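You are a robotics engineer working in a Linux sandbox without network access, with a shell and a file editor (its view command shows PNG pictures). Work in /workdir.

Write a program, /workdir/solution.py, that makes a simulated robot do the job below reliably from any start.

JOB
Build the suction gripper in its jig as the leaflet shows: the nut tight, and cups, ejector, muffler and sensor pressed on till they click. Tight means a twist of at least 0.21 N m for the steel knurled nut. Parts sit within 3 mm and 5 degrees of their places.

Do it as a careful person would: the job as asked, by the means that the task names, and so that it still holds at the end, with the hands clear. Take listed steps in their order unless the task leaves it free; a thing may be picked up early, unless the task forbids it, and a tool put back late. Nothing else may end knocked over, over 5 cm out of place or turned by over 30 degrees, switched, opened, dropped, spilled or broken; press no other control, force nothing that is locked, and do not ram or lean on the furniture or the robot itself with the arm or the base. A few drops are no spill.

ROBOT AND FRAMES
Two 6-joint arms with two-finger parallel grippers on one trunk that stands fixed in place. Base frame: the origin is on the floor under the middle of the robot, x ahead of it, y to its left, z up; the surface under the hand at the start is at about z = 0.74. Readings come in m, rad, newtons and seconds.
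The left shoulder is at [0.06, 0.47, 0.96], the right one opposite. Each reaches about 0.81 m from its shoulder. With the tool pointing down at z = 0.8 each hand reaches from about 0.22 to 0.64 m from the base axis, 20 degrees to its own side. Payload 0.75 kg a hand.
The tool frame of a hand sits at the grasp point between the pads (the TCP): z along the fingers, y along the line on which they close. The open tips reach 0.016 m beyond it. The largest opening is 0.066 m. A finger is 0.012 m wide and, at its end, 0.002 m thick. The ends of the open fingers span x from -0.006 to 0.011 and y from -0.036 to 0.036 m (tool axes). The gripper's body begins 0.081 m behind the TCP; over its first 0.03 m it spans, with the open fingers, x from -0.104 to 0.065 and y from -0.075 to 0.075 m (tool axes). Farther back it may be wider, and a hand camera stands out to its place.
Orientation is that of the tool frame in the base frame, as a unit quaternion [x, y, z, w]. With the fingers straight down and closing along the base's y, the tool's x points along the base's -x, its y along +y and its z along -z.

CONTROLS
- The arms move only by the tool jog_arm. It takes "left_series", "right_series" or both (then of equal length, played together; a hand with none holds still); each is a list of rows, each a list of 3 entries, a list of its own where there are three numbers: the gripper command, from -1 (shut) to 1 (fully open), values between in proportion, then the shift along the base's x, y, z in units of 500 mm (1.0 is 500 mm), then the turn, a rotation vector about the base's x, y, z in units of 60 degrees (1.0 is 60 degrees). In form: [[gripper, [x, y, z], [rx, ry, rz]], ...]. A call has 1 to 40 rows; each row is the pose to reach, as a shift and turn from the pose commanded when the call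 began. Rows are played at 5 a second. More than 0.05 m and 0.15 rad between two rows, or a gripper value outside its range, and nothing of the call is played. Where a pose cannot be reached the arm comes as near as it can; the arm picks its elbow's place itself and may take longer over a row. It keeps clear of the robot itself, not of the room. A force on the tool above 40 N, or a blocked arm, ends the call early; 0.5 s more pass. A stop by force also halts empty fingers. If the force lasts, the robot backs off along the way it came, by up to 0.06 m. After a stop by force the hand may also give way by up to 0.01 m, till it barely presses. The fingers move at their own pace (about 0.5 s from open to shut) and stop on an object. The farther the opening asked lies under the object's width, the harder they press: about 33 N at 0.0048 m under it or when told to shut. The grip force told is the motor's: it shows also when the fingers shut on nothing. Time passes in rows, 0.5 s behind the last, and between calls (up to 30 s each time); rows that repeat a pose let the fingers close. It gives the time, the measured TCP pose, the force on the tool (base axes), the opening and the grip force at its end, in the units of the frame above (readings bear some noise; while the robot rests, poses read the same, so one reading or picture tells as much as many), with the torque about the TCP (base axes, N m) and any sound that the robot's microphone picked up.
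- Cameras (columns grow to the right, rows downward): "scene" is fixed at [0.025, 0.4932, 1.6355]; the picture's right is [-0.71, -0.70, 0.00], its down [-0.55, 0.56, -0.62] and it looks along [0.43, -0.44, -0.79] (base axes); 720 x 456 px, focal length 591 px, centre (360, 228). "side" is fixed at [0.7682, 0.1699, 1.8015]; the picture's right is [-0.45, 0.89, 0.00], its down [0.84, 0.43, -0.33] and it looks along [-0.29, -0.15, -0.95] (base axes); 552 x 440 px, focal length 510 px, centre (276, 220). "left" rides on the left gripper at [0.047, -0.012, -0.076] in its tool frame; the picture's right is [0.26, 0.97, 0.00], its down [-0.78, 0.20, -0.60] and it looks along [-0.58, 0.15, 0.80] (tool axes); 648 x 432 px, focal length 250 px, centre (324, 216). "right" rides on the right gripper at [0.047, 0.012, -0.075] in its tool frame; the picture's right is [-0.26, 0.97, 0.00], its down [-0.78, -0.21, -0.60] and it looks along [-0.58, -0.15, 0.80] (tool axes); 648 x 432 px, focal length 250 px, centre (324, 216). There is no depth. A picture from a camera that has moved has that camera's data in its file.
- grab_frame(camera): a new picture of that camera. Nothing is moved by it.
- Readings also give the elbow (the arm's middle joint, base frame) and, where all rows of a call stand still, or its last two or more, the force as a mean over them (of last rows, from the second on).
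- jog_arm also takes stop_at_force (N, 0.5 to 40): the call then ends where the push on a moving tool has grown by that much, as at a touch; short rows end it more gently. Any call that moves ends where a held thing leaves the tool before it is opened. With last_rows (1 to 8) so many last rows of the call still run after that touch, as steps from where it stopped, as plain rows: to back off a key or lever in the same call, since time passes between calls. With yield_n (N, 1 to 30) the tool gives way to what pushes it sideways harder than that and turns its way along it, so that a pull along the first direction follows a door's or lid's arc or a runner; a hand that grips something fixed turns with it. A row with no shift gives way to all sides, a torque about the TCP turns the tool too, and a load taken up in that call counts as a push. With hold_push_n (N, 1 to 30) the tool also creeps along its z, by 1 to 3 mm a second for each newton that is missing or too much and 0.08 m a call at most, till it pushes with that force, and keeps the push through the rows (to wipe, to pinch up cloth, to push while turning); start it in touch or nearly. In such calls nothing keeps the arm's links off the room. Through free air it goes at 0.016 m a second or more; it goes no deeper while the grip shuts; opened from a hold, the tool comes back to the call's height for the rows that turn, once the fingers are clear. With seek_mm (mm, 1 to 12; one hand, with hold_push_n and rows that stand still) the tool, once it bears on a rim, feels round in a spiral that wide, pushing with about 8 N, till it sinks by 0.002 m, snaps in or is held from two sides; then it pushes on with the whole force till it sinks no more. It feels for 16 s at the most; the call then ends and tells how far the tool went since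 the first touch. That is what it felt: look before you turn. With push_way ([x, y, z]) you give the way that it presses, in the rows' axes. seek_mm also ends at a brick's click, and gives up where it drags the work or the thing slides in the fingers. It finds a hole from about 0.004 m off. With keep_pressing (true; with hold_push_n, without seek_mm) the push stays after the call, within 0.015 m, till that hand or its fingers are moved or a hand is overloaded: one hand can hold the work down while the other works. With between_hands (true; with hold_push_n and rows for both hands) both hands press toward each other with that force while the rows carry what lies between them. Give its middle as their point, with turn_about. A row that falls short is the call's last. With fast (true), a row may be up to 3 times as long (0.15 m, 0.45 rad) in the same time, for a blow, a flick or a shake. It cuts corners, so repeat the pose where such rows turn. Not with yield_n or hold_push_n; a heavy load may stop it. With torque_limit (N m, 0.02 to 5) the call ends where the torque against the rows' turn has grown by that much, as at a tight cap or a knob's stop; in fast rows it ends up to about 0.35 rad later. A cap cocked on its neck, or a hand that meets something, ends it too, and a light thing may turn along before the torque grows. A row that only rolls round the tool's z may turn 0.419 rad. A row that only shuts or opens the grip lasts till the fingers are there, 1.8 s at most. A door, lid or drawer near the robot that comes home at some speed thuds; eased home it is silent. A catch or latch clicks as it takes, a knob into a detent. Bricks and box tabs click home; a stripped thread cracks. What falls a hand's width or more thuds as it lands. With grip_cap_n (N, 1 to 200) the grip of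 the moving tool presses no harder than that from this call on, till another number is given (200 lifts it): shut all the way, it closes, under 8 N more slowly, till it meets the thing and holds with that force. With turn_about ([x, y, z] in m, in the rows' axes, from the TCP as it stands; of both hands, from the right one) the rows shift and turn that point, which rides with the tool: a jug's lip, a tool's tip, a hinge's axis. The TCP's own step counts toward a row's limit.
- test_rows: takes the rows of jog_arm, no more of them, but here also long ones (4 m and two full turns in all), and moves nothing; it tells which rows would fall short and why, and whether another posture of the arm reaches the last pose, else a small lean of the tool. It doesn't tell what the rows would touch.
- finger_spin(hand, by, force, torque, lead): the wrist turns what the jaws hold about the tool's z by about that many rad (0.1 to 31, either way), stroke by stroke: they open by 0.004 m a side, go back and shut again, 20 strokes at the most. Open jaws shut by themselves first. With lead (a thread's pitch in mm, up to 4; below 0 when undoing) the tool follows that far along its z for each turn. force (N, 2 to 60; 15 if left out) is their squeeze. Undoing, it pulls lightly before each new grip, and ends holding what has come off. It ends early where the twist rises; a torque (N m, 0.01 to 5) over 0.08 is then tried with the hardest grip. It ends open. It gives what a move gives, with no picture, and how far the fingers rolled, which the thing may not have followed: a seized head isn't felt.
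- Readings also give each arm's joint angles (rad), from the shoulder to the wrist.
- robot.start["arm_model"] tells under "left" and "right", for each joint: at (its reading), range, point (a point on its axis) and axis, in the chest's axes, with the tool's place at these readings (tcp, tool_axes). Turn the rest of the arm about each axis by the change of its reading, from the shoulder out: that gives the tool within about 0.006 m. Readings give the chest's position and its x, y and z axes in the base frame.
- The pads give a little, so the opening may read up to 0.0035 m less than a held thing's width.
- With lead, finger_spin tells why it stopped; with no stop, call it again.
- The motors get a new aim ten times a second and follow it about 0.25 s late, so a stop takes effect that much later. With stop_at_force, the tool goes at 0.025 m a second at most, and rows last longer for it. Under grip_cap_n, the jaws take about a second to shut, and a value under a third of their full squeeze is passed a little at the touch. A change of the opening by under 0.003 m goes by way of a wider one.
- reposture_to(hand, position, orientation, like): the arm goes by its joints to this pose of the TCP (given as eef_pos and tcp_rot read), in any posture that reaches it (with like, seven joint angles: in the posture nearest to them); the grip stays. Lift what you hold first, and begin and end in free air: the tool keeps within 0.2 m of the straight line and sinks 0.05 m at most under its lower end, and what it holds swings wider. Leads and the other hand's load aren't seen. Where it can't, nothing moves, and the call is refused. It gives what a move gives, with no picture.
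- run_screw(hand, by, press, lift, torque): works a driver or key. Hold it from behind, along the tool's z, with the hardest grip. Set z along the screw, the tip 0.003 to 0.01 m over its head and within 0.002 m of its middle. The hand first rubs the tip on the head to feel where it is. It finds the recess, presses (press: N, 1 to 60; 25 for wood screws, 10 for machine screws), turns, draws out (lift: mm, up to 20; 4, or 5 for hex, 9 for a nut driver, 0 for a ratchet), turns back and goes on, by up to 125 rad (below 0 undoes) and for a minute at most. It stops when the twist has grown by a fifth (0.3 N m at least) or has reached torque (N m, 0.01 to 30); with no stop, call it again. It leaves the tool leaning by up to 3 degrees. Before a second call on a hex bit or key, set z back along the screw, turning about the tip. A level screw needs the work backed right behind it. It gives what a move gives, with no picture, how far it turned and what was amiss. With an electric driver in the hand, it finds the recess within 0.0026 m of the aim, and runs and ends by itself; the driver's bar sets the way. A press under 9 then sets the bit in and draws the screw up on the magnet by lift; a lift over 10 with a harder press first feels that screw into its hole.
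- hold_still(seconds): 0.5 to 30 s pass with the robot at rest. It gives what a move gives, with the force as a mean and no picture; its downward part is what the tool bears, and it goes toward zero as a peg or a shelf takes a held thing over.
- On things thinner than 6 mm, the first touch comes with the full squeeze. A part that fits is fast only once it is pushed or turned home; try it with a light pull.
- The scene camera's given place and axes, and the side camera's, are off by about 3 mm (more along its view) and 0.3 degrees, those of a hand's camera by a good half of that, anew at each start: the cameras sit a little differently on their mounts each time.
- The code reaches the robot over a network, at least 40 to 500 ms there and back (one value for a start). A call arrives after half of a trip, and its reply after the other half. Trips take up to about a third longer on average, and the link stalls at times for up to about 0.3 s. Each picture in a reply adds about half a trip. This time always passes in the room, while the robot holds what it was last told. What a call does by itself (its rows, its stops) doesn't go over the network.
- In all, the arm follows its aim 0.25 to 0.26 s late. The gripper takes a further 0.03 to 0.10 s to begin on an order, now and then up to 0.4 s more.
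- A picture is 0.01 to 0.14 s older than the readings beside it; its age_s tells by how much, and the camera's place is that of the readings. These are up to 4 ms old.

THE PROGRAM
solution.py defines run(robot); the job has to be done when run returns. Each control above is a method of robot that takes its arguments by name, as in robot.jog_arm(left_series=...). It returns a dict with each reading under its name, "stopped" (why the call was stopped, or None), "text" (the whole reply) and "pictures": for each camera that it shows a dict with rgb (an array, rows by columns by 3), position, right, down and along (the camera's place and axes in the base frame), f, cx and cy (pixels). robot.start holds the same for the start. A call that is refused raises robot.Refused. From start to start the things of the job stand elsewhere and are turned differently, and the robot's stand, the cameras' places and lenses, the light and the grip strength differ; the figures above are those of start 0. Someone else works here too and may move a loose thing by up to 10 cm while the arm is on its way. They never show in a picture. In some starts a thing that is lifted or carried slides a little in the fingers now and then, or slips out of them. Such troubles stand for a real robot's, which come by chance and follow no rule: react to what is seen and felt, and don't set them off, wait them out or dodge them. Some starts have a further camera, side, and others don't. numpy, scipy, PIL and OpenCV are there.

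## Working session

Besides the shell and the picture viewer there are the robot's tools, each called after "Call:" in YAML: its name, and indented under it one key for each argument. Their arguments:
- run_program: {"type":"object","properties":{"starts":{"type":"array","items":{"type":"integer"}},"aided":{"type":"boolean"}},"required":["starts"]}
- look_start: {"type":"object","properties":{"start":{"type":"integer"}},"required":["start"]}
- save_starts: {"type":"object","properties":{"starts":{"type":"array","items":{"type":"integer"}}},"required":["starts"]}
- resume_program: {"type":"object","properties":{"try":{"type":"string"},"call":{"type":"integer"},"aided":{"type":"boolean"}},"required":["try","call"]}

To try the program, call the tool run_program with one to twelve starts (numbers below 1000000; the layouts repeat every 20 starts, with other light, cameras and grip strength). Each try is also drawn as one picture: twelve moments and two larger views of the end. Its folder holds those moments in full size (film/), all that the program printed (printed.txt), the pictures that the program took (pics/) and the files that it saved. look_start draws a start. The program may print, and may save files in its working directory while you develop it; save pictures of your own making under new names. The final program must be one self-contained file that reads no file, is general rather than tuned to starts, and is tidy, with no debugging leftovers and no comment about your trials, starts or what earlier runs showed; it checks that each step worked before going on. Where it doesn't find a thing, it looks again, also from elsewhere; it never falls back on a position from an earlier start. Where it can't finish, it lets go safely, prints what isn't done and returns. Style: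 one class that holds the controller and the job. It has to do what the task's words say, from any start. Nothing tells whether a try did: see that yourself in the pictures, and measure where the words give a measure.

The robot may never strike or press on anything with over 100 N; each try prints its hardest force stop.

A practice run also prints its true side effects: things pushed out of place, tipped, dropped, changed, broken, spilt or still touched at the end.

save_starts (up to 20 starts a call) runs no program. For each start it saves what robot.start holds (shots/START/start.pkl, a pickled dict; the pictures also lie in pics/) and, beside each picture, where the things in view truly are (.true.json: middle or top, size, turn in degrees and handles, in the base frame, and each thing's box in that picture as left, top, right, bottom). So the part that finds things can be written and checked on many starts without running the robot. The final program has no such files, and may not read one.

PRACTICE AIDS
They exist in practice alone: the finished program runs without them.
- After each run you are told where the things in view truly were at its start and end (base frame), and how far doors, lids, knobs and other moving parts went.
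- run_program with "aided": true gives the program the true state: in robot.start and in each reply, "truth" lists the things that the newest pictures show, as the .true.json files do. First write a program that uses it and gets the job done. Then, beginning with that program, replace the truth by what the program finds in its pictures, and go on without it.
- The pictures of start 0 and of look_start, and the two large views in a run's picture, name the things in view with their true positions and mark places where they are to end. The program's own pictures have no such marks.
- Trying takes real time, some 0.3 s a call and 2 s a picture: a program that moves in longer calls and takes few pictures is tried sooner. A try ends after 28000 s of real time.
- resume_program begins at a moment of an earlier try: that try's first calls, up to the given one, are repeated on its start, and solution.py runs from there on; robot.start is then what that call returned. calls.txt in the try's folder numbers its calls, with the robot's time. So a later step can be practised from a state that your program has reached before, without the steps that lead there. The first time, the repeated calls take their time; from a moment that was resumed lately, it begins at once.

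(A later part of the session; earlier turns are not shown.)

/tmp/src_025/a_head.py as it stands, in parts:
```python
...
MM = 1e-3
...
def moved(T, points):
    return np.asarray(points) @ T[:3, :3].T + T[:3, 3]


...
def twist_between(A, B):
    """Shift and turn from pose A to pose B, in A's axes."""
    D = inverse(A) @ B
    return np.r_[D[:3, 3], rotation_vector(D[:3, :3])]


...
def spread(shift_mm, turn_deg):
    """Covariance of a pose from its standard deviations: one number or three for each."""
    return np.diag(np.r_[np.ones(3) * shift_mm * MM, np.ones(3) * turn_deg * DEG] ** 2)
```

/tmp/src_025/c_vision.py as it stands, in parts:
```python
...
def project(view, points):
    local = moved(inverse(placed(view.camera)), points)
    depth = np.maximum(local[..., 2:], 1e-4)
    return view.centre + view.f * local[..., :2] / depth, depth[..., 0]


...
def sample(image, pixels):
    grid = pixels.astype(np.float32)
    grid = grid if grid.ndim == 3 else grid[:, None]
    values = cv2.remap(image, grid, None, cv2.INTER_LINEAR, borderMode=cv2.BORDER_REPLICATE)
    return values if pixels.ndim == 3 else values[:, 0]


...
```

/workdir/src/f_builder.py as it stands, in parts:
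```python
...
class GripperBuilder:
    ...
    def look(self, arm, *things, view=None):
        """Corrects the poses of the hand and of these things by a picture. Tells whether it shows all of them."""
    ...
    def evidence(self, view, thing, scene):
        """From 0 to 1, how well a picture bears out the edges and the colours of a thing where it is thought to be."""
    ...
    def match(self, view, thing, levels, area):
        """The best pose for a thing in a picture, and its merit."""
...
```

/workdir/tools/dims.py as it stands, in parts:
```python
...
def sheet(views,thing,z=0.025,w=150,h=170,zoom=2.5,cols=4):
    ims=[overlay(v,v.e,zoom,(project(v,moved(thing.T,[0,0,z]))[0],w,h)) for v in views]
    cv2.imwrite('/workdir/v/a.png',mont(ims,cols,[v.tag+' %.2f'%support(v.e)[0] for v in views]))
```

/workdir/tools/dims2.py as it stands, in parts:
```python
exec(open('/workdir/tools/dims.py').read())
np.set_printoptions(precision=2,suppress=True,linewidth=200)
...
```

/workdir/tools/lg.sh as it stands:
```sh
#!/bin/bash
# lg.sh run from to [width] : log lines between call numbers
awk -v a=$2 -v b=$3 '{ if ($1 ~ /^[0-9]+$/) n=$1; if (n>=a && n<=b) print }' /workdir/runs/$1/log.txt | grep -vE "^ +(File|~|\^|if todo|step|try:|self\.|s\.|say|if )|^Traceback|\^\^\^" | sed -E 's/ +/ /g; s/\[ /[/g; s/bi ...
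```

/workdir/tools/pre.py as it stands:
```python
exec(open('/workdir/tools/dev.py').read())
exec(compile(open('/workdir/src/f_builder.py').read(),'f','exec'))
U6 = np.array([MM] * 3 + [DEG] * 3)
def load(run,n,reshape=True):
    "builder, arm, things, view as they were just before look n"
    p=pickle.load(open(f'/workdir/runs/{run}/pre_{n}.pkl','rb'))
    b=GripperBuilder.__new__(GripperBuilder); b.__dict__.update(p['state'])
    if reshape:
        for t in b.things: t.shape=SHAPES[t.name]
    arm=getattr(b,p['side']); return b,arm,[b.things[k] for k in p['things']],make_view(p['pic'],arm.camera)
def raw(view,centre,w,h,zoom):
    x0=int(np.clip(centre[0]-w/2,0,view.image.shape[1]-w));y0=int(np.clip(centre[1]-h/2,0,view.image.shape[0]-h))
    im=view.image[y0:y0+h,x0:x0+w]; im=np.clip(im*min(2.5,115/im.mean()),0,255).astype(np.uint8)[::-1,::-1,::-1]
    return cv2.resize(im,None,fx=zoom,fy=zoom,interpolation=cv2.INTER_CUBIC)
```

```bash
cd /workdir && tools/lg.sh 029_start9 160 212 200 | grep -vE "nudge" | sed -E 's/ qerr.*//; s/ q \[.*//' | head -90
```

```text
160 look right anch hand [0.12 -0.09 0.18 -0.03 -0.01 0.03] sup 0.83
 stem ok [0.59] v1.0 moved [0.24 0.02 -0.01 0.02 -0. -0.] at [380.88 -0.99 739.89] true [377. -11. 771.] yaw -73.0 tilt 0 d [-3.9 -9.98 0.11]
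161 glide right by [0. 0. 25.] miss [-0.96 -0.99 -2.45]
162 travel right tcp [496.73 -62.78 840.29]
163 look right anch hand [0.56 0.25 0.74 0.2 -0. -0.04] sup 0.84
 stem ok [0.65] v1.0 moved [-0.35 0.12 0.48 0.14 -0.19 0.] at [497.59 -61.75 810.77] true [497. -67. 842.] yaw -90.0 tilt 0 d [-0.56 -5.27 0.23]
164 glide right by [6.16 5.24 -33.77] miss [0.42 -0.5 0.76]
165 look right anch hand [-0.01 0.13 -0.02 0.02 -0.05 0.01] sup 0.84
 stem ok [0.69] v1.0 moved [-0.65 0.1 0.25 0.05 0.44 0.] at [502.84 -57.74 777.9] true [502. -62. 809.] yaw -90.0 tilt 0 d [-0.98 -4.47 0.1]
168 bear stem 2.4 [-1.9 -0.4 15.8] -> [-0.7 0.1 8.1 -0.1 -0. 0.3] F [-6.3, -5.3, 3.1] 
169 bear stem 5.0 sway [-0.7 0.1 8.1] -> [-0.7 0.1 7.6 0. 0.1 0.4] F [0.1, 2.0, 7.8] 
170 bear stem 6.0 sway [-0.7 0.1 7.6] -> [-4.5 -0.1 2.5 0.2 1. 0.3] F [3.0, 2.4, 8.7] 
171 bear stem 4.0 [-4.5 -0.1 2.5] -> [-4.2 -0.1 2.1 0.2 1. 0.3] F [-3.2, -2.7, 11.4] 
172 look right anch hand [0.13 0.04 -0.01 0.07 0.03 0.06] sup 0.82
 stem ok [0.64] v0.9 moved [5.74 0.19 1.2 0.17 -17.2 0.05] at [504.71 -55.04 764.85] true [498. -66. 795.] yaw 269.0 tilt 17 d [-0.6 -4.97 0.35]
note insert stem right True tries 1 end [0.5 0.4 2.9] lean 16.0 call 172
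174 jaws 28.0 -> 27.6 force 0.0
175 glide right by [-7.99 -7.47 48.79] miss [0.49 -1.65 -1.99]
176 look right anch hand [-0.22 -0.05 0.03 -0.02 -0.1 -0.] sup 0.80
 stem ok [0.45] v0.8 moved [-0.47 0.59 -3.96 1.11 -5.57 0.] at [503.86 -55.56 758.04] true [499. -65. 795.] yaw 270.0 tilt 15 d [-3.06 -6.95 6.11]
177 glide right by [0. 0. 30.] miss [-0.75 -0.54 -1.81]
179 glide right by [0.77 0.42 -10.13] miss [1.36 0.67 2.71]
179 travel right tcp [496.22 -126.99 859.49]
180 look right anch hand [-0.9 0.12 -0.15 -0.14 0.11 -0.08] sup 0.80
 stem ok [0.48] v0.8 moved [0.69 -0.52 -1.94 -4.71 -7.1 -0.] at [505.46 -55.59 760.06] true [499. -65. 795.] yaw 270.0 tilt 15 d [-1.93 -8.66 4.28]
181 travel right tcp [438.53 -83. 855.52]
182 look right anch hand [0.01 -0.94 0.64 -0.01 0.05 -0.01] sup 0.83
 stem ok [0.47] v0.9 moved [0.21 0.5 1.11 4.92 -7.08 0.01] at [504.42 -55.17 763.11] true [499. -65. 795.] yaw 270.0 tilt 15 d [-4.43 -5.29 1.24]
note release stem False ('seen', 0.47, array([0.2, 0.5, 1.1, 4.9, -7.1, 0.]))
route right stem 2.7 final tilt [32.19 26.] heading [28.19 42.87] to [504.6 -55.68 762.] cpu 0.4
183 travel right tcp [484.6 -73.78 862.37]
184 look right anch hand [0.79 0.47 -0.13 -0. -0.12 0.02] sup 0.82
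 stem ok [0.46] v0.8 moved [0.08 0.85 -1.99 4.74 -7.8 0.] at [504.28 -54.89 760.01] true [499. -65. 795.] yaw 270.0 tilt 15 d [-2.75 -5.89 4.38]
185 glide right by [12.58 11.13 -53.] miss [-0.63 0.19 1.07]
186 look right anch hand [0.01 -0.19 0.07 -0.02 -0.02 0.01] sup 0.82
 stem ok [0.57] v0.9 moved [-0.02 0.74 1.46 5.22 -7.94 0.] at [504.24 -55.04 763.46] true [499. -65. 795.] yaw 270.0 tilt 15 d [-2.78 -5.48 0.97]
187 glide right by [6.47 3.32 -17.92] miss [-0.24 0.94 1.97]
188 look right anch hand [0.11 0.14 -0.15 -0.01 0.02 -0.03] sup 0.81
 stem ok [0.62] v0.9 moved [-0.46 0.47 2.32 4.72 -9.23 0.01] at [503.98 -55.47 764.32] true [499. -65. 795.] yaw 270.0 tilt 15 d [-1.78 -4.96 0.19]
191 jaws 0.0 -> 14.4 force 33.2
192 look right anch hand [-0.09 -0.07 0.2 0. 0.01 -0.01] sup 0.79
 stem NOT SEEN [0.32] v0.8 moved [0. 0. 0. 0. 0. 0.] at [504.6 -55.68 762.] true [500. -65. 795.] yaw -89.0 tilt 14 d [-4.6 -9.32 2.]
193 glide right by [0. 0. 25.] miss [-0.29 -0.39 -3.8]
194 glide right by [0. 0. 15.] miss [-0.91 0.28 -0.95]
195 travel right tcp [492.75 -70.27 838.08]
196 look right anch hand [-0.13 0.46 -0.17 0.03 -0.02 0.05] sup 0.78
 stem ok [0.34] v1.0 moved [1.36 -0.41 1.34 -0.05 -1.41 -0.17] at [496.22 -63.85 808.77] true [492. -75. 841.] yaw -74.0 tilt 14 d [-3.74 -10.76 1.24]
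197 glide right by [8.08 7.62 -31.62] miss [1.01 -0.83 0.71]
198 look right anch hand [0.12 0.04 0.12 0. 0.03 0.02] sup 0.75
 stem ok [0.4] v1.0 moved [0.11 0.17 -0.23 2.15 -1.02 -0.18] at [504.15 -57.66 777.18] true [501. -69. 809.] yaw -74.0 tilt 13 d [-3.54 -10.05 0.85]
199 bear stem 2.4 [-1.7 -1.1 15.2] -> [-0.1 -0. 8.2 0.3 -1.3 0.2] F [1.0, -0.1, 5.7] 
200 bear stem 5.0 sway [-0.1 -0. 8.2] -> [-1. -0. 5.5 0.3 -0.9 0.2] F [4.6, 3.4, 6.1] 
201 bear stem 4.0 [-1. -0. 5.5] -> [0.2 -0.1 1.8 0.3 -1.2 0.2] F [1.9, 1.8, 4.6] 
202 bear stem 4.0 [0.2 -0.1 1.8] -> [0.6 -0.1 1.3 0.3 -1.3 0.2] F [-4.4, -4.6, 6.9] 
203 look right anch hand [-0.23 -0.07 -0.28 0.06 0.06 0.01] sup 0.81
 stem NOT SEEN [0.3] v0.9 moved [0. 0. 0. 0. 0. 0.] at [504.19 -56.12 763.19] true [499. -67. 795.] yaw -76.0 tilt 19 d [-4.87 -10.38 0.82]
note insert stem right True tries 1 end [-0.6 -0. 1.2] lean 1.1 call 203
205 jaws 28.0 -> 28.4 force 0.1
206 glide right by [-9.31 -10.46 48.] miss [1.55 0.73 -0.05]
207 look right anch hand [0.13 0.14 0.17 -0. -0.05 -0.06] sup 0.81
 stem ok [0.44] v0.9 moved [-0.26 0.68 0.41 4.79 -3.99 -0.] at [503.95 -55.35 762.41] true [500. -67. 796.] yaw -75.0 tilt 17 d [-4.13 -8.28 2.77]
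208 glide right by [0. 0. 30.] miss [-0.96 0.54 0.81]
210 glide right by [1.12 1.66 -17.89] miss [0.67 1.62 1.83]
210 travel right tcp [495.63 -125.83 858.62]
211 look right anch hand [-0.86 -0.31 -0.49 -0.04 0.04 -0.02] sup 0.81
 stem ok [0.5] v0.9 moved [-0.14 0.26 0.68 -3.9 -2.16 -0.01] at [504.33 -55.59 762.68] true [500. -67. 796.] yaw -75.0 tilt 17 d [-2.04 -12.16 2.41]
note release stem True ('seen', 0.5, array([-0.1, 0.3, 0.7, -3.9, -2.2, -0.]))
=== checkpoint 3 212 clock 414.0 cpu 48 wall 496
route left stem 2.5 final tilt [25.71 26.] heading [-17.02 -32.13] to [590.25 121.26 762.] cpu 0.3
```

```bash
cd /workdir && cat > tools/stat.py <<'E'
import re,sys,glob,numpy as np
from collections import defaultdict
np.set_printoptions(precision=1,suppress=True,linewidth=200)
num=lambda s:np.array([float(x) for x in re.findall(r'-?\d+\.?\d*',s)])
I=defaultdict(list);R=defaultdict(list)
for run in sys.argv[1:]:
  for d in sorted(glob.glob(f'/workdir/runs/{run}*')):
    sw=0
    for l in open(d+'/log.txt'):
        if ' sway ' in l: sw+=1
        m=re.match(r'note insert (\w+) (\w+) (\w+) tries (\d+) end \[(.*?)\] lean (\S+) call (\d+)',l)
        if m:
            if m[3]=='True': I[m[1]].append([int(m[4]),sw,*num(m[5]),float(m[6])])
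            if m[3]!='True' or int(m[4])>2 or float(m[6])>5: print(d[14:],l.strip(),'sways',sw)
            sw=0
        m=re.match(r"note release (\w+) (\w+) \('(.*?)', (\S+), array\(\[(.*?)\]",l)
        if m:
            if m[3]=='seen': R[m[1]].append([float(m[4])*10,*num(m[5])])
            if m[2]!='True' or m[3]!='seen': print(d[14:],l.strip())
for k,a in I.items():
    a=np.array(a); r=np.array(R[k]); print(f'{k:8}',len(a),'tries',np.bincount(a[:,0].astype(int))[1:],'sways',np.bincount(a[:,1].astype(int)),'end',np.median(a[:,2:],0),'sd',a[:,2:].std(0)); print('         rel',np.median(r,0),'sd',r.std(0),'minev',r[:,0].min())
E
python3 tools/stat.py 029_start4 029_start6 029_start8 029_start9 029_start1; for r in 4 6 8 10 11; do grep -E "^note (find|found|twist)|#" runs/029_start$r/log.txt | grep -vE "heard: (snap|pop)" | sed -E 's/ +/ /g' | cut -c1-160 | sed "s/^/$r /"; done
```

```text
029_start4 note insert stem right True tries 1 end [-0.3  0.4  1.2] lean 8.9 call 172 sways 1
029_start8 note insert stem right True tries 1 end [-0.3  0.1  1.3] lean 10.0 call 144 sways 1
029_start8 note insert sleeve right True tries 1 end [-0.9  1.5  0.9] lean 5.7 call 700 sways 1
029_start9 note insert stem right True tries 1 end [0.5 0.4 2.9] lean 16.0 call 172 sways 2
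029_start9 note release stem False ('seen', 0.47, array([ 0.2,  0.5,  1.1,  4.9, -7.1,  0. ]))
029_start9 note release sleeve False ('NOT SEEN', 0.17, array([0., 0., 0., 0., 0., 0.]))
029_start10 note insert sensor right True tries 3 end [ 0.2 -0.  -0.2] lean 0.7 call 496 sways 4
029_start11 note insert stem right True tries 1 end [-0.4  0.2  1.6] lean 9.3 call 116 sways 1
flange   7 tries [7] sways [2 5] end [0.3 0.  0.9 1.7] sd [0.3 0.2 0.4 1.2]
         rel [ 8.1  0.2 -0.1  0.  -0.1 -0.2  0. ] sd [0.4 0.2 0.2 0.3 0.1 0.3 0. ] minev 7.4
stem     29 tries [29] sways [24  4  1] end [-0.4  0.   0.3  0.4] sd [0.4 0.2 0.8 3.8]
         rel [ 6.4 -0.1  0.1 -0.9  0.1  1.4  0. ] sd [0.7 0.3 0.2 0.6 1.2 1.8 0. ] minev 4.699999999999999
frame    7 tries [4 3] sways [2 3 2] end [-0.4 -1.  -0.4  0.5] sd [0.7 0.8 0.7 0.2]
         rel [ 7.  -0.4 -0.4  0.   0.1  0.3 -0.1] sd [0.4 0.4 0.3 0.2 0.1 0.1 0.2] minev 6.3
nut      6 tries [6] sways [6] end [-0.3  0.1  0.6  0.6] sd [0.3 0.2 0.1 0.3]
         rel [ 7.6 -0.1  0.1  0.5 -0.1 -0.2  0. ] sd [0.3 0.1 0.1 0.1 0.3 0.2 0. ] minev 7.199999999999999
ejector  6 tries [6] sways [5 1] end [-0.2  0.3  0.   0.3] sd [0.2 0.1 0.1 0.2]
         rel [ 8.9 -0.1  0.3  0.1 -0.2 -0.2 -0.6] sd [0.1 0.2 0.1 0.2 0.2 0.1 0.3] minev 8.8
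sensor   6 tries [3 2 1] sways [3 0 0 1 2] end [ 0.7 -0.4 -0.3  0.4] sd [0.4 0.3 0.1 0.2]
         rel [ 8.1  0.  -0.2 -0.1  0.1  0.   0.7] sd [0.2 0.1 0.1 0.1 0.3 0.  0.5] minev 7.7
muffler  6 tries [6] sways [6] end [ 0.1  0.1 -0.1  0.6] sd [0.2 0.1 0.2 0.2]
         rel [ 8.9  0.   0.   0.6  0.1 -0.6  0. ] sd [0.3 0.2 0.1 0.3 0.2 0.1 0. ] minev 8.5
sleeve   22 tries [22] sways [20  2] end [-1.2  0.4 -0.1  0.4] sd [1.9 0.4 0.7 1.2]
         rel [ 7.2 -0.1  0.2  0.5  0.1 -1.   0. ] sd [1.1 0.3 0.3 0.3 0.3 0.2 0. ] minev 4.0
cup      20 tries [20] sways [18  2] end [-1.1  0.1  0.6  0.9] sd [0.8 0.3 0.4 0.6]
         rel [ 8.4 -0.2  0.2  1.1 -0.1 -0.4  0. ] sd [0.5 0.3 0.2 0.5 0.2 0.5 0. ] minev 7.199999999999999
4 note find_again flange call 45 NoneType: None true [392. -75. 767.] yaw -27.0 tilt 0 d [-61.71 61.45 0. ]
4 note found [395.62 -69.71 740. ] lean 0 true [392. -75. 767.] yaw -27.0 tilt 0 d [-3.61 -5.28 -0. ]
4 note twist 0.15 height -0.0 call 459
4 note twist 0.46 height -0.2 call 495
6 note twist 0.35 height -0.3 call 429
6 note find_again sensor call 482 NoneType: None 
6 note found [ 313.49 -371.79 747.97] lean 0 
8 note find_again flange call 49 NoneType: None true [ 521. -211. 767.] yaw -3.0 tilt 0 d [ 55.5 -61.89 -0.01]
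8 note found [ 520.48 -215.52 740.01] lean 0 true [ 521. -211. 767.] yaw -3.0 tilt 0 d [ 0.53 4.51 -0.01]
8 note twist 0.5 height -0.0 call 469
10 note twist 0.63 height 0.1 call 410
11 note twist 0.67 height -0.0 call 418
11 note find_again ejector call 448 NoneType: None true [317. 36. 752.] yaw 268.0 tilt 0 d [-62.28 28.6 -0.56]
11 note found [329.47 20.59 740. ] lean 0 true [317. 36. 752.] yaw 268.0 tilt 0 d [-12.65 9.41 -0.5 ]
```

View /workdir/runs/029_start10/film.png

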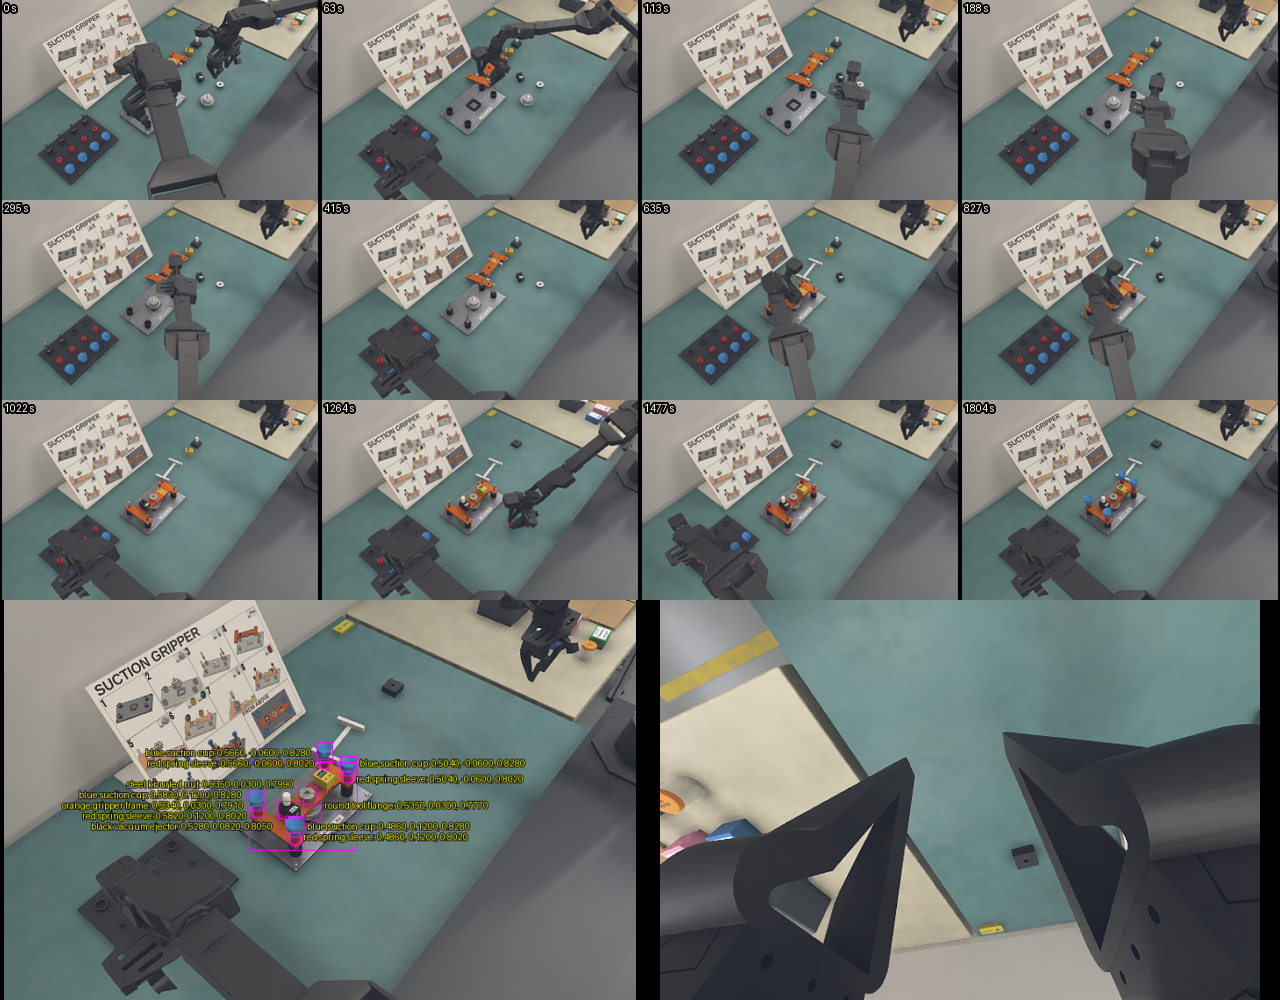

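```bash
cd /workdir && tools/lg.sh 029_start13 228 252 220 | sed -E 's/ qerr.*//; s/ q \[.*//' | head -60; grep -n "thud\|heard" runs/029_start13/log.txt | cut -c1-330
```

```text
229 glide right by [0.17 1.32 -46.02] miss [-1.65 0.24 1.19]
229 travel right tcp [489.35 -197.07 833.23]
230 look right hand [-0.11 -0.07 -0.18 -0.01 -0.04 -0.09] sup 0.85
 nut ok [0.73] v1.0 moved [0.6 -1.44 -0. 0. 0. 0.] at [510.23 -218.58 739.99] true [510. -206. 747.] yaw -2.0 tilt 0 d [-0.23 12.58 -0.49]
231 glide right by [13.61 -13.42 -51.62] miss [0.73 1.46 2.32]
232 look right hand [0.03 -0.02 0.03 0. -0.01 -0.01] sup 0.87
 nut ok [0.7] v1.0 moved [0.11 0.04 0. -0. 0. 0.] at [510.33 -218.62 739.99] true [510. -206. 747.] yaw -2.0 tilt 0 d [-0.33 12.62 -0.49]
233 glide right by [5.13 -6.66 -22.56] miss [0.23 -0.8 1.97]
234 look right hand [0.11 0.03 0.15 -0.03 -0.04 0.02] sup 0.83
 nut ok [0.62] v1.0 moved [-0.37 0.1 0.01 -0.01 0.01 -0.] at [510.15 -218.29 740.01] true [510. -206. 747.] yaw -2.0 tilt 0 d [-0.15 12.29 -0.51]
235 nudge [-0.05 -0.83 2.35] -> [0.68 -1.1 0.32] want [-0. 4. 0. -1. -7. -0.] got [-1. 4. 0. -4. -6. -0.]
236 nudge [0.68 -1.1 0.32] -> [-0.41 -0.09 0.56] want [3. 0. -1. 1. 2. 3.] got [3. 1. -2. 3. 5. 0.]
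237 jaws 0.0 -> 30.5 force 30.0
238 look right hand [0.02 0.39 0.01 -0.04 0. 0.02] sup 0.80
 nut ok [0.59] v1.0 moved [-0.01 -0.29 0.01 -0.01 0. -0.] at [509.93 -218.49 740.01] true [510. -206. 748.] yaw -2.0 tilt 0 d [0.07 12.49 0.49]
239 glide right by [0. 0. 25.] miss [-0.2 -1.64 -2.64]
 # 240 jog_arm stopped in row 10 (right hand): the held thing left the tool; the commanded pose is now the measured one ['stopped in row 10 (right hand): the held thing left the tool; the commanded pose is now the measur
note find_again nut call 240 RuntimeError: the nut slipped out of the fingers true [470. -225. 756.] yaw 21.0 tilt 90 d [-41.13 -6.16 -120.43]
=== checkpoint lost 241 clock 546.6 cpu 63 wall 635
242 glide right by [0. 0. 45.] miss [-2.09 -1.66 -14.21]
244 travel right tcp [440.71 -272.47 946.92]
245 look right anch hand [-0.35 0.37 -0.12 -0.09 -0.01 -0.04] sup 0.87
245 match nut 0.39 [643.35 -239.9 740.01] 0
246 travel right tcp [366.07 -262.54 947.42]
247 look right anch hand [-0.43 0.17 0.44 0.08 0.03 0.06] sup 0.75
247 match nut 0.48 [742.95 170.04 748.] 0
248 travel right tcp [535.32 -269.35 949.99]
249 look right anch hand [0.41 0.65 -0.43 0.15 0.05 -0.03] sup 0.76
249 match nut 0.38 [734.51 -176.61 748.] 0
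250 travel right tcp [447.12 -409.87 947.67]
251 look right anch hand [0.21 -1.02 0.1 0. 0.01 -0.02] sup 0.83
251 match nut 0.26 [470.05 -238.26 747.99] 0
252 travel right tcp [316.44 -430.6 948.57]
```

```bash
cd /workdir && cat > /tmp/l1.py <<'E'
import re,glob,numpy as np
num=lambda s:np.array([float(x) for x in re.findall(r'-?\d+\.?\d*',s)])
E=dict(flange=8,stem=10,frame=40,nut=3.5,ejector=7,sensor=7,muffler=12,sleeve=32,cup=12)
out={}
for d in sorted(glob.glob('/workdir/runs/029*')):
    if d.endswith('t2'): continue
    seq=[]
    for l in open(d+'/log.txt'):
        m=re.match(r'(\d+) bear (\w+) (\S+) (sway)? ?\[(.*?)\] -> \[(.*?)\]',l)
        if m and float(m[3])>0: seq.append((float(m[3]),bool(m[4]),num(m[6])))
        m=re.match(r'note insert (\w+) (\w+)',l)
        if m:
            out.setdefault(m[1],[]).append(m[2][0]+' '+' '.join(('~' if s else '')+'%.1f'%(p[2]-E[m[1]])+('(%.0f)'%f if f>6.5 else '') for f,s,p in seq)); seq=[]
for k,v in out.items(): print(k); print('  '+' | '.join(v))
E
python3 /tmp/l1.py
```

```text
flange
  l -2.2 ~-6.5 -7.1 | l -1.4 ~-6.6 | l -5.3 -8.3 | l -1.3 ~-5.7 -6.8 | l 0.1 -1.1 ~-7.7 | l -2.6 -8.2 | l -0.6 ~-4.5 -6.4 -6.8
stem
  r -3.6 -9.9 | l -2.6 -10.0 | l -2.6 -10.1 | l -3.3 -9.9 | r -1.9 ~-7.2 -8.5 | l -3.5 -9.6 | l -4.0 -8.7 | l -4.1 -10.2 | r -4.4 -10.5 | l -2.6 -10.1 | l -3.0 -10.5 | l -5.2 -11.2 | r -3.8 -9.7 | r -1.9 ~-7.4 -9.2 | l -5.4 -8.9 | l -2.7 -10.4 | r -3.6 -9.3 | r -2.6 -8.0 -8.9 | l -3.0 -10.4 | l -2.9 -10.9 | r -2.1 ~-7.9 -8.4 | r -2.6 -10.0 | l -5.3 -9.7 | l -4.8 -10.3 | r -2.9 -9.7 | r -1.9 ~-2.4 ~-7.5 -7.9 | r -1.8 ~-4.5 -8.2 -8.7 | l -4.2 -9.6 | l -3.0 -8.9
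frame
  r -9.3 -21.6 -37.3 -41.4 | r 0.0 ~-0.4 ~-5.4 -21.4 -24.8 -39.6 -20.3 -25.9 -39.6 | r -1.5 ~-13.1 -20.9 -34.7 -41.0 | r -2.3 ~-9.7 -25.4 -37.8 -39.4 -24.9 -40.0 | r -2.8 ~-15.4 -24.8 -38.2 -40.8 -24.3 -41.0 | r -5.0 -19.8 -33.8 -39.1 -39.9 | r 1.9 ~-0.9 ~-4.4 -8.8 -22.1 -34.5 -40.2
nut
  r -2.2 | r -2.6 | l -2.8 | r -3.4 | l -2.6 | r -2.6
ejector
  l -5.5 -7.3 | l -5.4 -7.1 | l -4.5 -7.0 | l -3.1 -7.4 | l -0.6 ~-6.0 -6.8 | l -5.8 -7.0
sensor
  r -0.1 ~-0.1 ~-0.1 -0.1 0.0 ~-0.2 ~0.0 -4.4 -6.9 | r -0.4 -0.2 ~-0.1 ~-0.6 0.1 -0.2 ~-5.9 -7.2 | r -6.4 -7.6 | r -6.0 -7.4 | r -4.2 -7.1 | r -0.3 -0.4 ~-0.5 ~-0.4 -0.1 -0.1 ~-0.2 ~-7.2
muffler
  l -4.2 -12.0 | l -7.6 -12.1 | l -5.5 -11.8 | l -4.1 -12.3 | l -5.1 -12.3 | l -3.1 -12.0
sleeve
  r -2.4 ~-9.3 -16.1 -26.8 -31.3 | r -5.0 -18.3 -31.5 | l -7.8 -21.8 -31.5 | l -6.0 -18.7 -31.4 | r -7.9 -20.4 -32.4 | r -4.7 -18.0 -29.9 -31.9 | l -8.3 -24.2 -32.0 | l -6.4 -21.1 -32.0 | r -7.6 -20.6 -32.4 | r -2.9 -15.4 -25.4 -32.1 | l -8.3 -23.0 -32.4 | l -4.3 -20.4 -32.4 | r -6.1 -23.4 -32.1 | r -3.8 -18.0 -31.5 | l -7.3 -20.6 -32.2 | l -5.3 -22.5 -32.3 | r -5.1 -19.6 -31.9 | r -2.2 ~-8.1 -19.6 -28.1 -30.8 | l -3.2 -18.7 -32.0 | l -5.4 -20.7 -31.8 | r -7.7 -19.9 -32.1 | r -6.0 -24.0 -35.1
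cup
  r -7.3 -11.0 | r -2.3 ~-10.3 | l -5.7 -12.3 | l -4.8 -11.2 | r -7.1 -11.9 | r -4.8 -11.0 | l -6.2 -12.1 | l -6.6 -10.7 | r -6.0 -11.7 | r -3.8 -11.9 | l -7.4 -11.8 | l -5.9 -11.5 | r -7.0 -11.9 | r -3.3 -12.0 | l -3.4 -12.4 | l -5.2 -11.6 | r -1.6 ~-10.5 | r -5.8 -11.3 | l -8.6 -12.0 | l -6.5 -11.5
```

```bash
cd /workdir && grep -hE "bear (sensor|ejector) [1-9]" runs/029*/log.txt | sed -E 's/ +/ /g; s/\[ /[/g; s/ ?\]/]/g; s/F \[.*\]//' | cut -c1-110; grep -h "route.*sensor.*final" runs/029*/log.txt | cut -c1-120
```

```text
454 bear ejector 2.4 [-2. 0.5 11.4] -> [-0.8 0.7 1.5 0.1 0.1 -0.2]  
455 bear ejector 4.0 [-0.9 0.9 1.5] -> [-0.7 0.5 -0.3 -0.1 0.1 0.1]  CLICK
481 bear sensor 2.4 [-1.8 -0.4 12.] -> [-0.3 1.1 6.9 0.4 -0.4 0.4]  
482 bear sensor 5.0 sway [-0.4 1.1 7.] -> [-1.7 -0.8 6.9 -0.1 -0.2 0.5]  
483 bear sensor 6.0 sway [-1.7 -0.8 6.9] -> [-2.9 -2.9 6.9 -0.6 -0.3 0.4]  
487 bear sensor 2.4 [-2.4 0.3 14.6] -> [-1.8 0.8 6.9 -0.1 -0.5 0.6]  
488 bear sensor 1.2 [-2. 0.7 6.9] -> [0.4 2.2 7. 0.2 -1.3 0.7]  
489 bear sensor 5.0 sway [0.4 2.2 7.] -> [-0.3 0.9 6.8 -0.3 -1.3 0.9]  
490 bear sensor 6.0 sway [-0.3 0.9 6.8] -> [-0.7 -0.3 7. -0.7 -1.6 1.1]  
494 bear sensor 2.4 [-1.7 -0.7 10.3] -> [-0.5 -0.5 2.6 0.2 -0.4 0.3]  
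495 bear sensor 4.0 [-0.7 -0.4 2.6] -> [-0.2 -0.2 0.1 0.4 -0.7 0.4]  CLICK
468 bear ejector 2.4 [-0.7 -0.7 12.6] -> [-1.4 0.3 1.6 -0.3 0.5 -0.1]  
469 bear ejector 4.0 [-1.5 0.4 1.7] -> [-0.6 0.1 -0.1 -0.4 0.2 -0.2]  CLICK
515 bear sensor 2.4 [-1.9 -0.7 10.] -> [-1.9 -1.2 6.6 -0.1 0.1 -0.5]  
516 bear sensor 1.2 [-2. -1.3 6.7] -> [-0.7 -0.7 6.8 -0.2 -0.4 -0.6]  
517 bear sensor 5.0 sway [-0.7 -0.7 6.8] -> [-1.4 -2.1 6.9 -0.5 -0.4 -1.]  
518 bear sensor 6.0 sway [-1.4 -2.1 6.9] -> [-2.5 -4. 6.4 -0.9 -0.2 -1.5]  
523 bear sensor 2.4 [-2.2 -0.6 12.1] -> [-1.4 1.5 7.1 0.1 -0.3 -0.1]  
524 bear sensor 1.2 [-1.5 1.4 7.1] -> [0.4 2.5 6.8 0.4 -1. 0.1]  
525 bear sensor 5.0 sway [0.4 2.5 6.8] -> [0.4 -0.5 1.1 -0.1 -0.7 -0.3]  
527 bear sensor 5 [0.3 -0.7 0.6] -> [1.1 -0.5 -0.2 -0.3 -0.8 -0.2]  CLICK
534 bear ejector 2.4 [-1.1 0.1 10.9] -> [-1. 0.3 2.5 -0.1 0.1 0.1]  
535 bear ejector 4.0 [-1.1 0.5 2.5] -> [-1. 0.4 0. -0.2 -0.2 0.2]  CLICK
580 bear sensor 2.4 [-1.6 -0. 13.] -> [-0.1 -0.7 0.6 0.1 -0.1 0.]  
582 bear sensor 5 [0.4 -0.8 0.5] -> [1.2 -0.8 -0.6 0.1 -0.2 0.9]  CLICK
470 bear ejector 2.4 [-0.8 -0.8 14.9] -> [-0.7 0.5 3.9 0. -0.1 0.2]  
471 bear ejector 4.0 [-0.6 0.5 4.] -> [-0.5 0.8 -0.4 -0.1 -0.1 0.1]  CLICK
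554 bear sensor 2.4 [-1.4 0.9 13.9] -> [-0.2 -1. 1. -0. 0.2 -0.1]  
556 bear sensor 5 [0.1 -0.7 1.] -> [1.1 -0.3 -0.4 -0.1 0.3 0.6]  CLICK
512 bear ejector 2.4 [-1.6 1.1 10.5] -> [-0.1 -1.1 6.4 -0.5 0.1 0.3]  
513 bear ejector 5.0 sway [-0.2 -1.1 6.4] -> [-1.3 0.7 1. -0.2 0.1 0.6]  
515 bear ejector 5 [-0.7 0.6 1.] -> [0.3 0.3 0.2 -0.3 -0.1 0.3]  CLICK
559 bear sensor 2.4 [-0.8 0. 14.4] -> [-0. -0.3 2.8 -0.2 -0.3 0.2]  
560 bear sensor 4.0 [-0.2 -0.3 2.8] -> [0.7 -0. -0.1 -0.2 -0.6 0.2]  CLICK
519 bear ejector 2.4 [-1.5 -0.1 13.] -> [-1.2 0.7 1.2 -0. -0.6 0.1]  
521 bear ejector 5 [-0.6 0.4 1.1] -> [0.1 0.4 -0. -0.3 -0.6 -1.]  CLICK
566 bear sensor 2.4 [-1.5 0.4 13.6] -> [-1. 1.5 6.7 0.5 0.1 0.5]  
567 bear sensor 1.2 [-1.2 1.4 6.8] -> [0.2 2.6 6.6 0.7 -0.3 0.6]  
568 bear sensor 5.0 sway [0.2 2.6 6.6] -> [0.1 2.2 6.5 0.3 -0.5 0.9]  
569 bear sensor 6.0 sway [0.1 2.2 6.5] -> [-0.4 1.7 6.6 -0.2 -0.5 0.9]  
575 bear sensor 2.4 [-1.4 1. 14.4] -> [-0.9 0.6 6.9 -0.3 -0.5 0.1]  
576 bear sensor 1.2 [-1. 0.7 6.9] -> [0.9 2.1 6.9 0. -1.2 0.1]  
577 bear sensor 5.0 sway [0.9 2.1 6.9] -> [0.9 1.5 6.8 -0.5 -1.2 0.]  
578 bear sensor 6.0 sway [0.9 1.5 6.8] -> [-0.3 -0.7 -0.2 -0.7 -0.7 -0.5]  CLICK
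route right sensor 6.7 final tilt [30.   29.98] heading [29.23  4.74] to [551.42 -17.83 791.97] cpu 1.1
route right sensor 7.4 final tilt [30.03 29.98] heading [60.12  1.22] to [547.73 -27.47 792.  ] cpu 1.9
route right sensor 6.0 final tilt [30.03 30.03] heading [59.95  0.02] to [539.82 -18.94 792.13] cpu 1.8
route right sensor 7.4 final tilt [34.03 34.03] heading [120.07   0.41] to [540.4  -26.33 792.13] cpu 2.1
route right sensor 6.5 final tilt [30.03 29.98] heading [59.96 -1.02] to [538.   -26.44 791.88] cpu 2.0
route right sensor 7.3 final tilt [30.01 30.  ] heading [59.91 -1.6 ] to [537.6  -18.54 792.02] cpu 2.1
```

```bash
cd /workdir && cat > /tmp/r1.py <<'E'
exec(open('/workdir/tools/pre.py').read())
import re,glob
np.set_printoptions(precision=1,suppress=True,linewidth=200)
items=[]
for d in sorted(glob.glob('/workdir/runs/029*')):
    n=None
    for l in open(d+'/log.txt'):
        m=re.match(r'(\d+) look',l)
        if m: n=int(m[1])
        if l.startswith('note release stem'): items.append((d[14:],n))
items=items[::2]+[('029_start9',n) for n in (176,180,182,207,211)]
for run,n in items:
    out=[]
    for tilt in (2.5,8):
        b,arm,th,view=load(run,n); t=th[0]; t.cov=spread([1,1,2],[tilt,tilt,0.1]); ok=b.look(arm,t,view=view)
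        out+=[ok,round(b.evidence(view,t,b.things+[arm.hand]),2),(twist_between(t.prior,t.T)/U6)[:5]]
    print(run,n,*out)
E
python3 /tmp/r1.py
```

```text
029_start10 112 True 0.67 [-0.2  0.1 -0.8  0.3  1.8] True 0.67 [-0.2  0.1 -1.   0.4  2.2]
029_start10 164 True 0.67 [-0.3  0.3 -1.1 -0.1  1.9] True 0.67 [-0.4  0.3 -1.5 -0.2  3. ]
029_start11 120 True 0.76 [-0.4  0.2 -0.7  0.3  1.7] True 0.77 [-0.4  0.2 -0.9  0.4  2.2]
029_start11 174 True 0.7 [-0.3 -0.3 -0.7 -0.1  1. ] True 0.7 [-0.4 -0.3 -0.8 -0.1  1.3]
029_start13 117 True 0.62 [ 0.9 -0.  -1.3 -0.1 -0.3] True 0.62 [-0.1  0.1 -1.   0.3  2.1]
029_start13 170 True 0.71 [ 0.3 -0.  -0.6  0.1  1.3] True 0.71 [ 0.3 -0.  -0.8  0.   1.6]
029_start4 128 True 0.68 [-0.  -0.  -0.8  0.3  1.6] True 0.68 [-0.1 -0.  -1.   0.4  2.1]
029_start4 200 True 0.73 [-0.1 -0.  -0.9 -0.1  2. ] True 0.73 [-0.1 -0.  -1.1 -0.2  2.4]
029_start6 117 True 0.64 [-0.4 -0.2 -0.7  0.4  1.6] True 0.64 [-0.4 -0.2 -0.9  0.5  2. ]
029_start6 189 True 0.68 [-0.2  0.4 -0.6 -0.2  1.5] True 0.68 [-0.2  0.4 -0.7 -0.3  1.7]
029_start8 148 True 0.71 [-0.4  0.1 -0.7  0.2  1.3] True 0.71 [ 0.4  0.1 -1.   0.  -0.7]
029_start8 221 True 0.58 [-0.1 -0.2  0.2  0.  -0.2] True 0.58 [-0.1 -0.2  0.2  0.  -0.2]
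029_start9 124 True 0.66 [-0.2  0.4 -1.2  0.3  2. ] True 0.66 [-0.3  0.4 -1.3  0.4  2.4]
029_start9 211 True 0.5 [-0.1  0.3  0.6 -4.  -2.1] True 0.55 [  0.8   0.2   2.8   2.  -13.6]
029_start9 265 True 0.61 [-0.   0.6 -1.6  0.   1.5] True 0.62 [-0.   0.6 -1.8 -0.   1.8]
029_start9 176 True 0.49 [ 0.4  0.5 -1.4  0.8 -9. ] True 0.54 [  0.7   0.4   1.4   0.1 -13. ]
029_start9 180 True 0.45 [ 0.1  0.  -0.1 -4.1 -4.7] True 0.52 [  0.8  -0.3   2.2  -0.1 -14.2]
029_start9 182 True 0.48 [ 0.3  0.5  0.9  5.1 -7. ] True 0.59 [  0.9   0.2   2.3   1.7 -12.6]
029_start9 207 True 0.45 [-0.   0.7  0.1  4.9 -3.1] True 0.57 [  0.5   0.7   2.6   4.1 -14. ]
029_start9 211 True 0.5 [-0.1  0.3  0.6 -4.  -2.1] True 0.55 [  0.8   0.2   2.8   2.  -13.6]
```

```bash
cd /workdir && cat > /tmp/s1.py <<'E'
exec(open('/workdir/tools/dims.py').read())
st=pickle.load(open('/workdir/runs/029_start13/cp_199.pkl','rb'))['state'] if False else None
import glob,re
cps=sorted(int(re.findall(r'cp_(\d+)',f)[0]) for f in glob.glob('/workdir/runs/029_start13/cp_*')); print(cps)
F=[t for t in pickle.load(open(f'/workdir/runs/029_start13/cp_{cps[5]}.pkl','rb'))['state']['things'] if t.name=='frame'][0].T
ims=[]
for n in (245,249):
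    b,arm,th,view=load('029_start13',n); b.look(arm,view=view)
    g=np.stack(np.meshgrid(np.arange(-70,70,0.25),np.arange(110,-110,-0.25),[0]),-1)[:,:,0]*MM
    im=sample(view.image,project(view,moved(F,g))[0]); im=np.clip(im*1.3,0,255).astype(np.uint8)[...,::-1].copy()
    for k in range(-100,101,20):
        cv2.line(im,(0,(110-k)*4),(12,(110-k)*4),(0,255,255),1); cv2.putText(im,str(k),(14,(110-k)*4+4),0,0.4,(0,255,255))
        cv2.line(im,((70+k)*4,0),((70+k)*4,12),(0,255,255),1); cv2.putText(im,str(k),((70+k)*4-8,24),0,0.4,(0,255,255))
    ims.append(im)
b,arm,th,view=load('029_start13',245); r=np.clip(view.image*1.3,0,255).astype(np.uint8)[::-1,::-1,::-1]; r=cv2.resize(r,None,fx=880/432,fy=880/432)[:,300:1000]
cv2.imwrite('/workdir/v/a.png',np.hstack(ims+[r]))
E
python3 /tmp/s1.py
```

```text
[42, 71, 118, 146, 171, 198, 226, 241, 273, 303, 321, 342]
```

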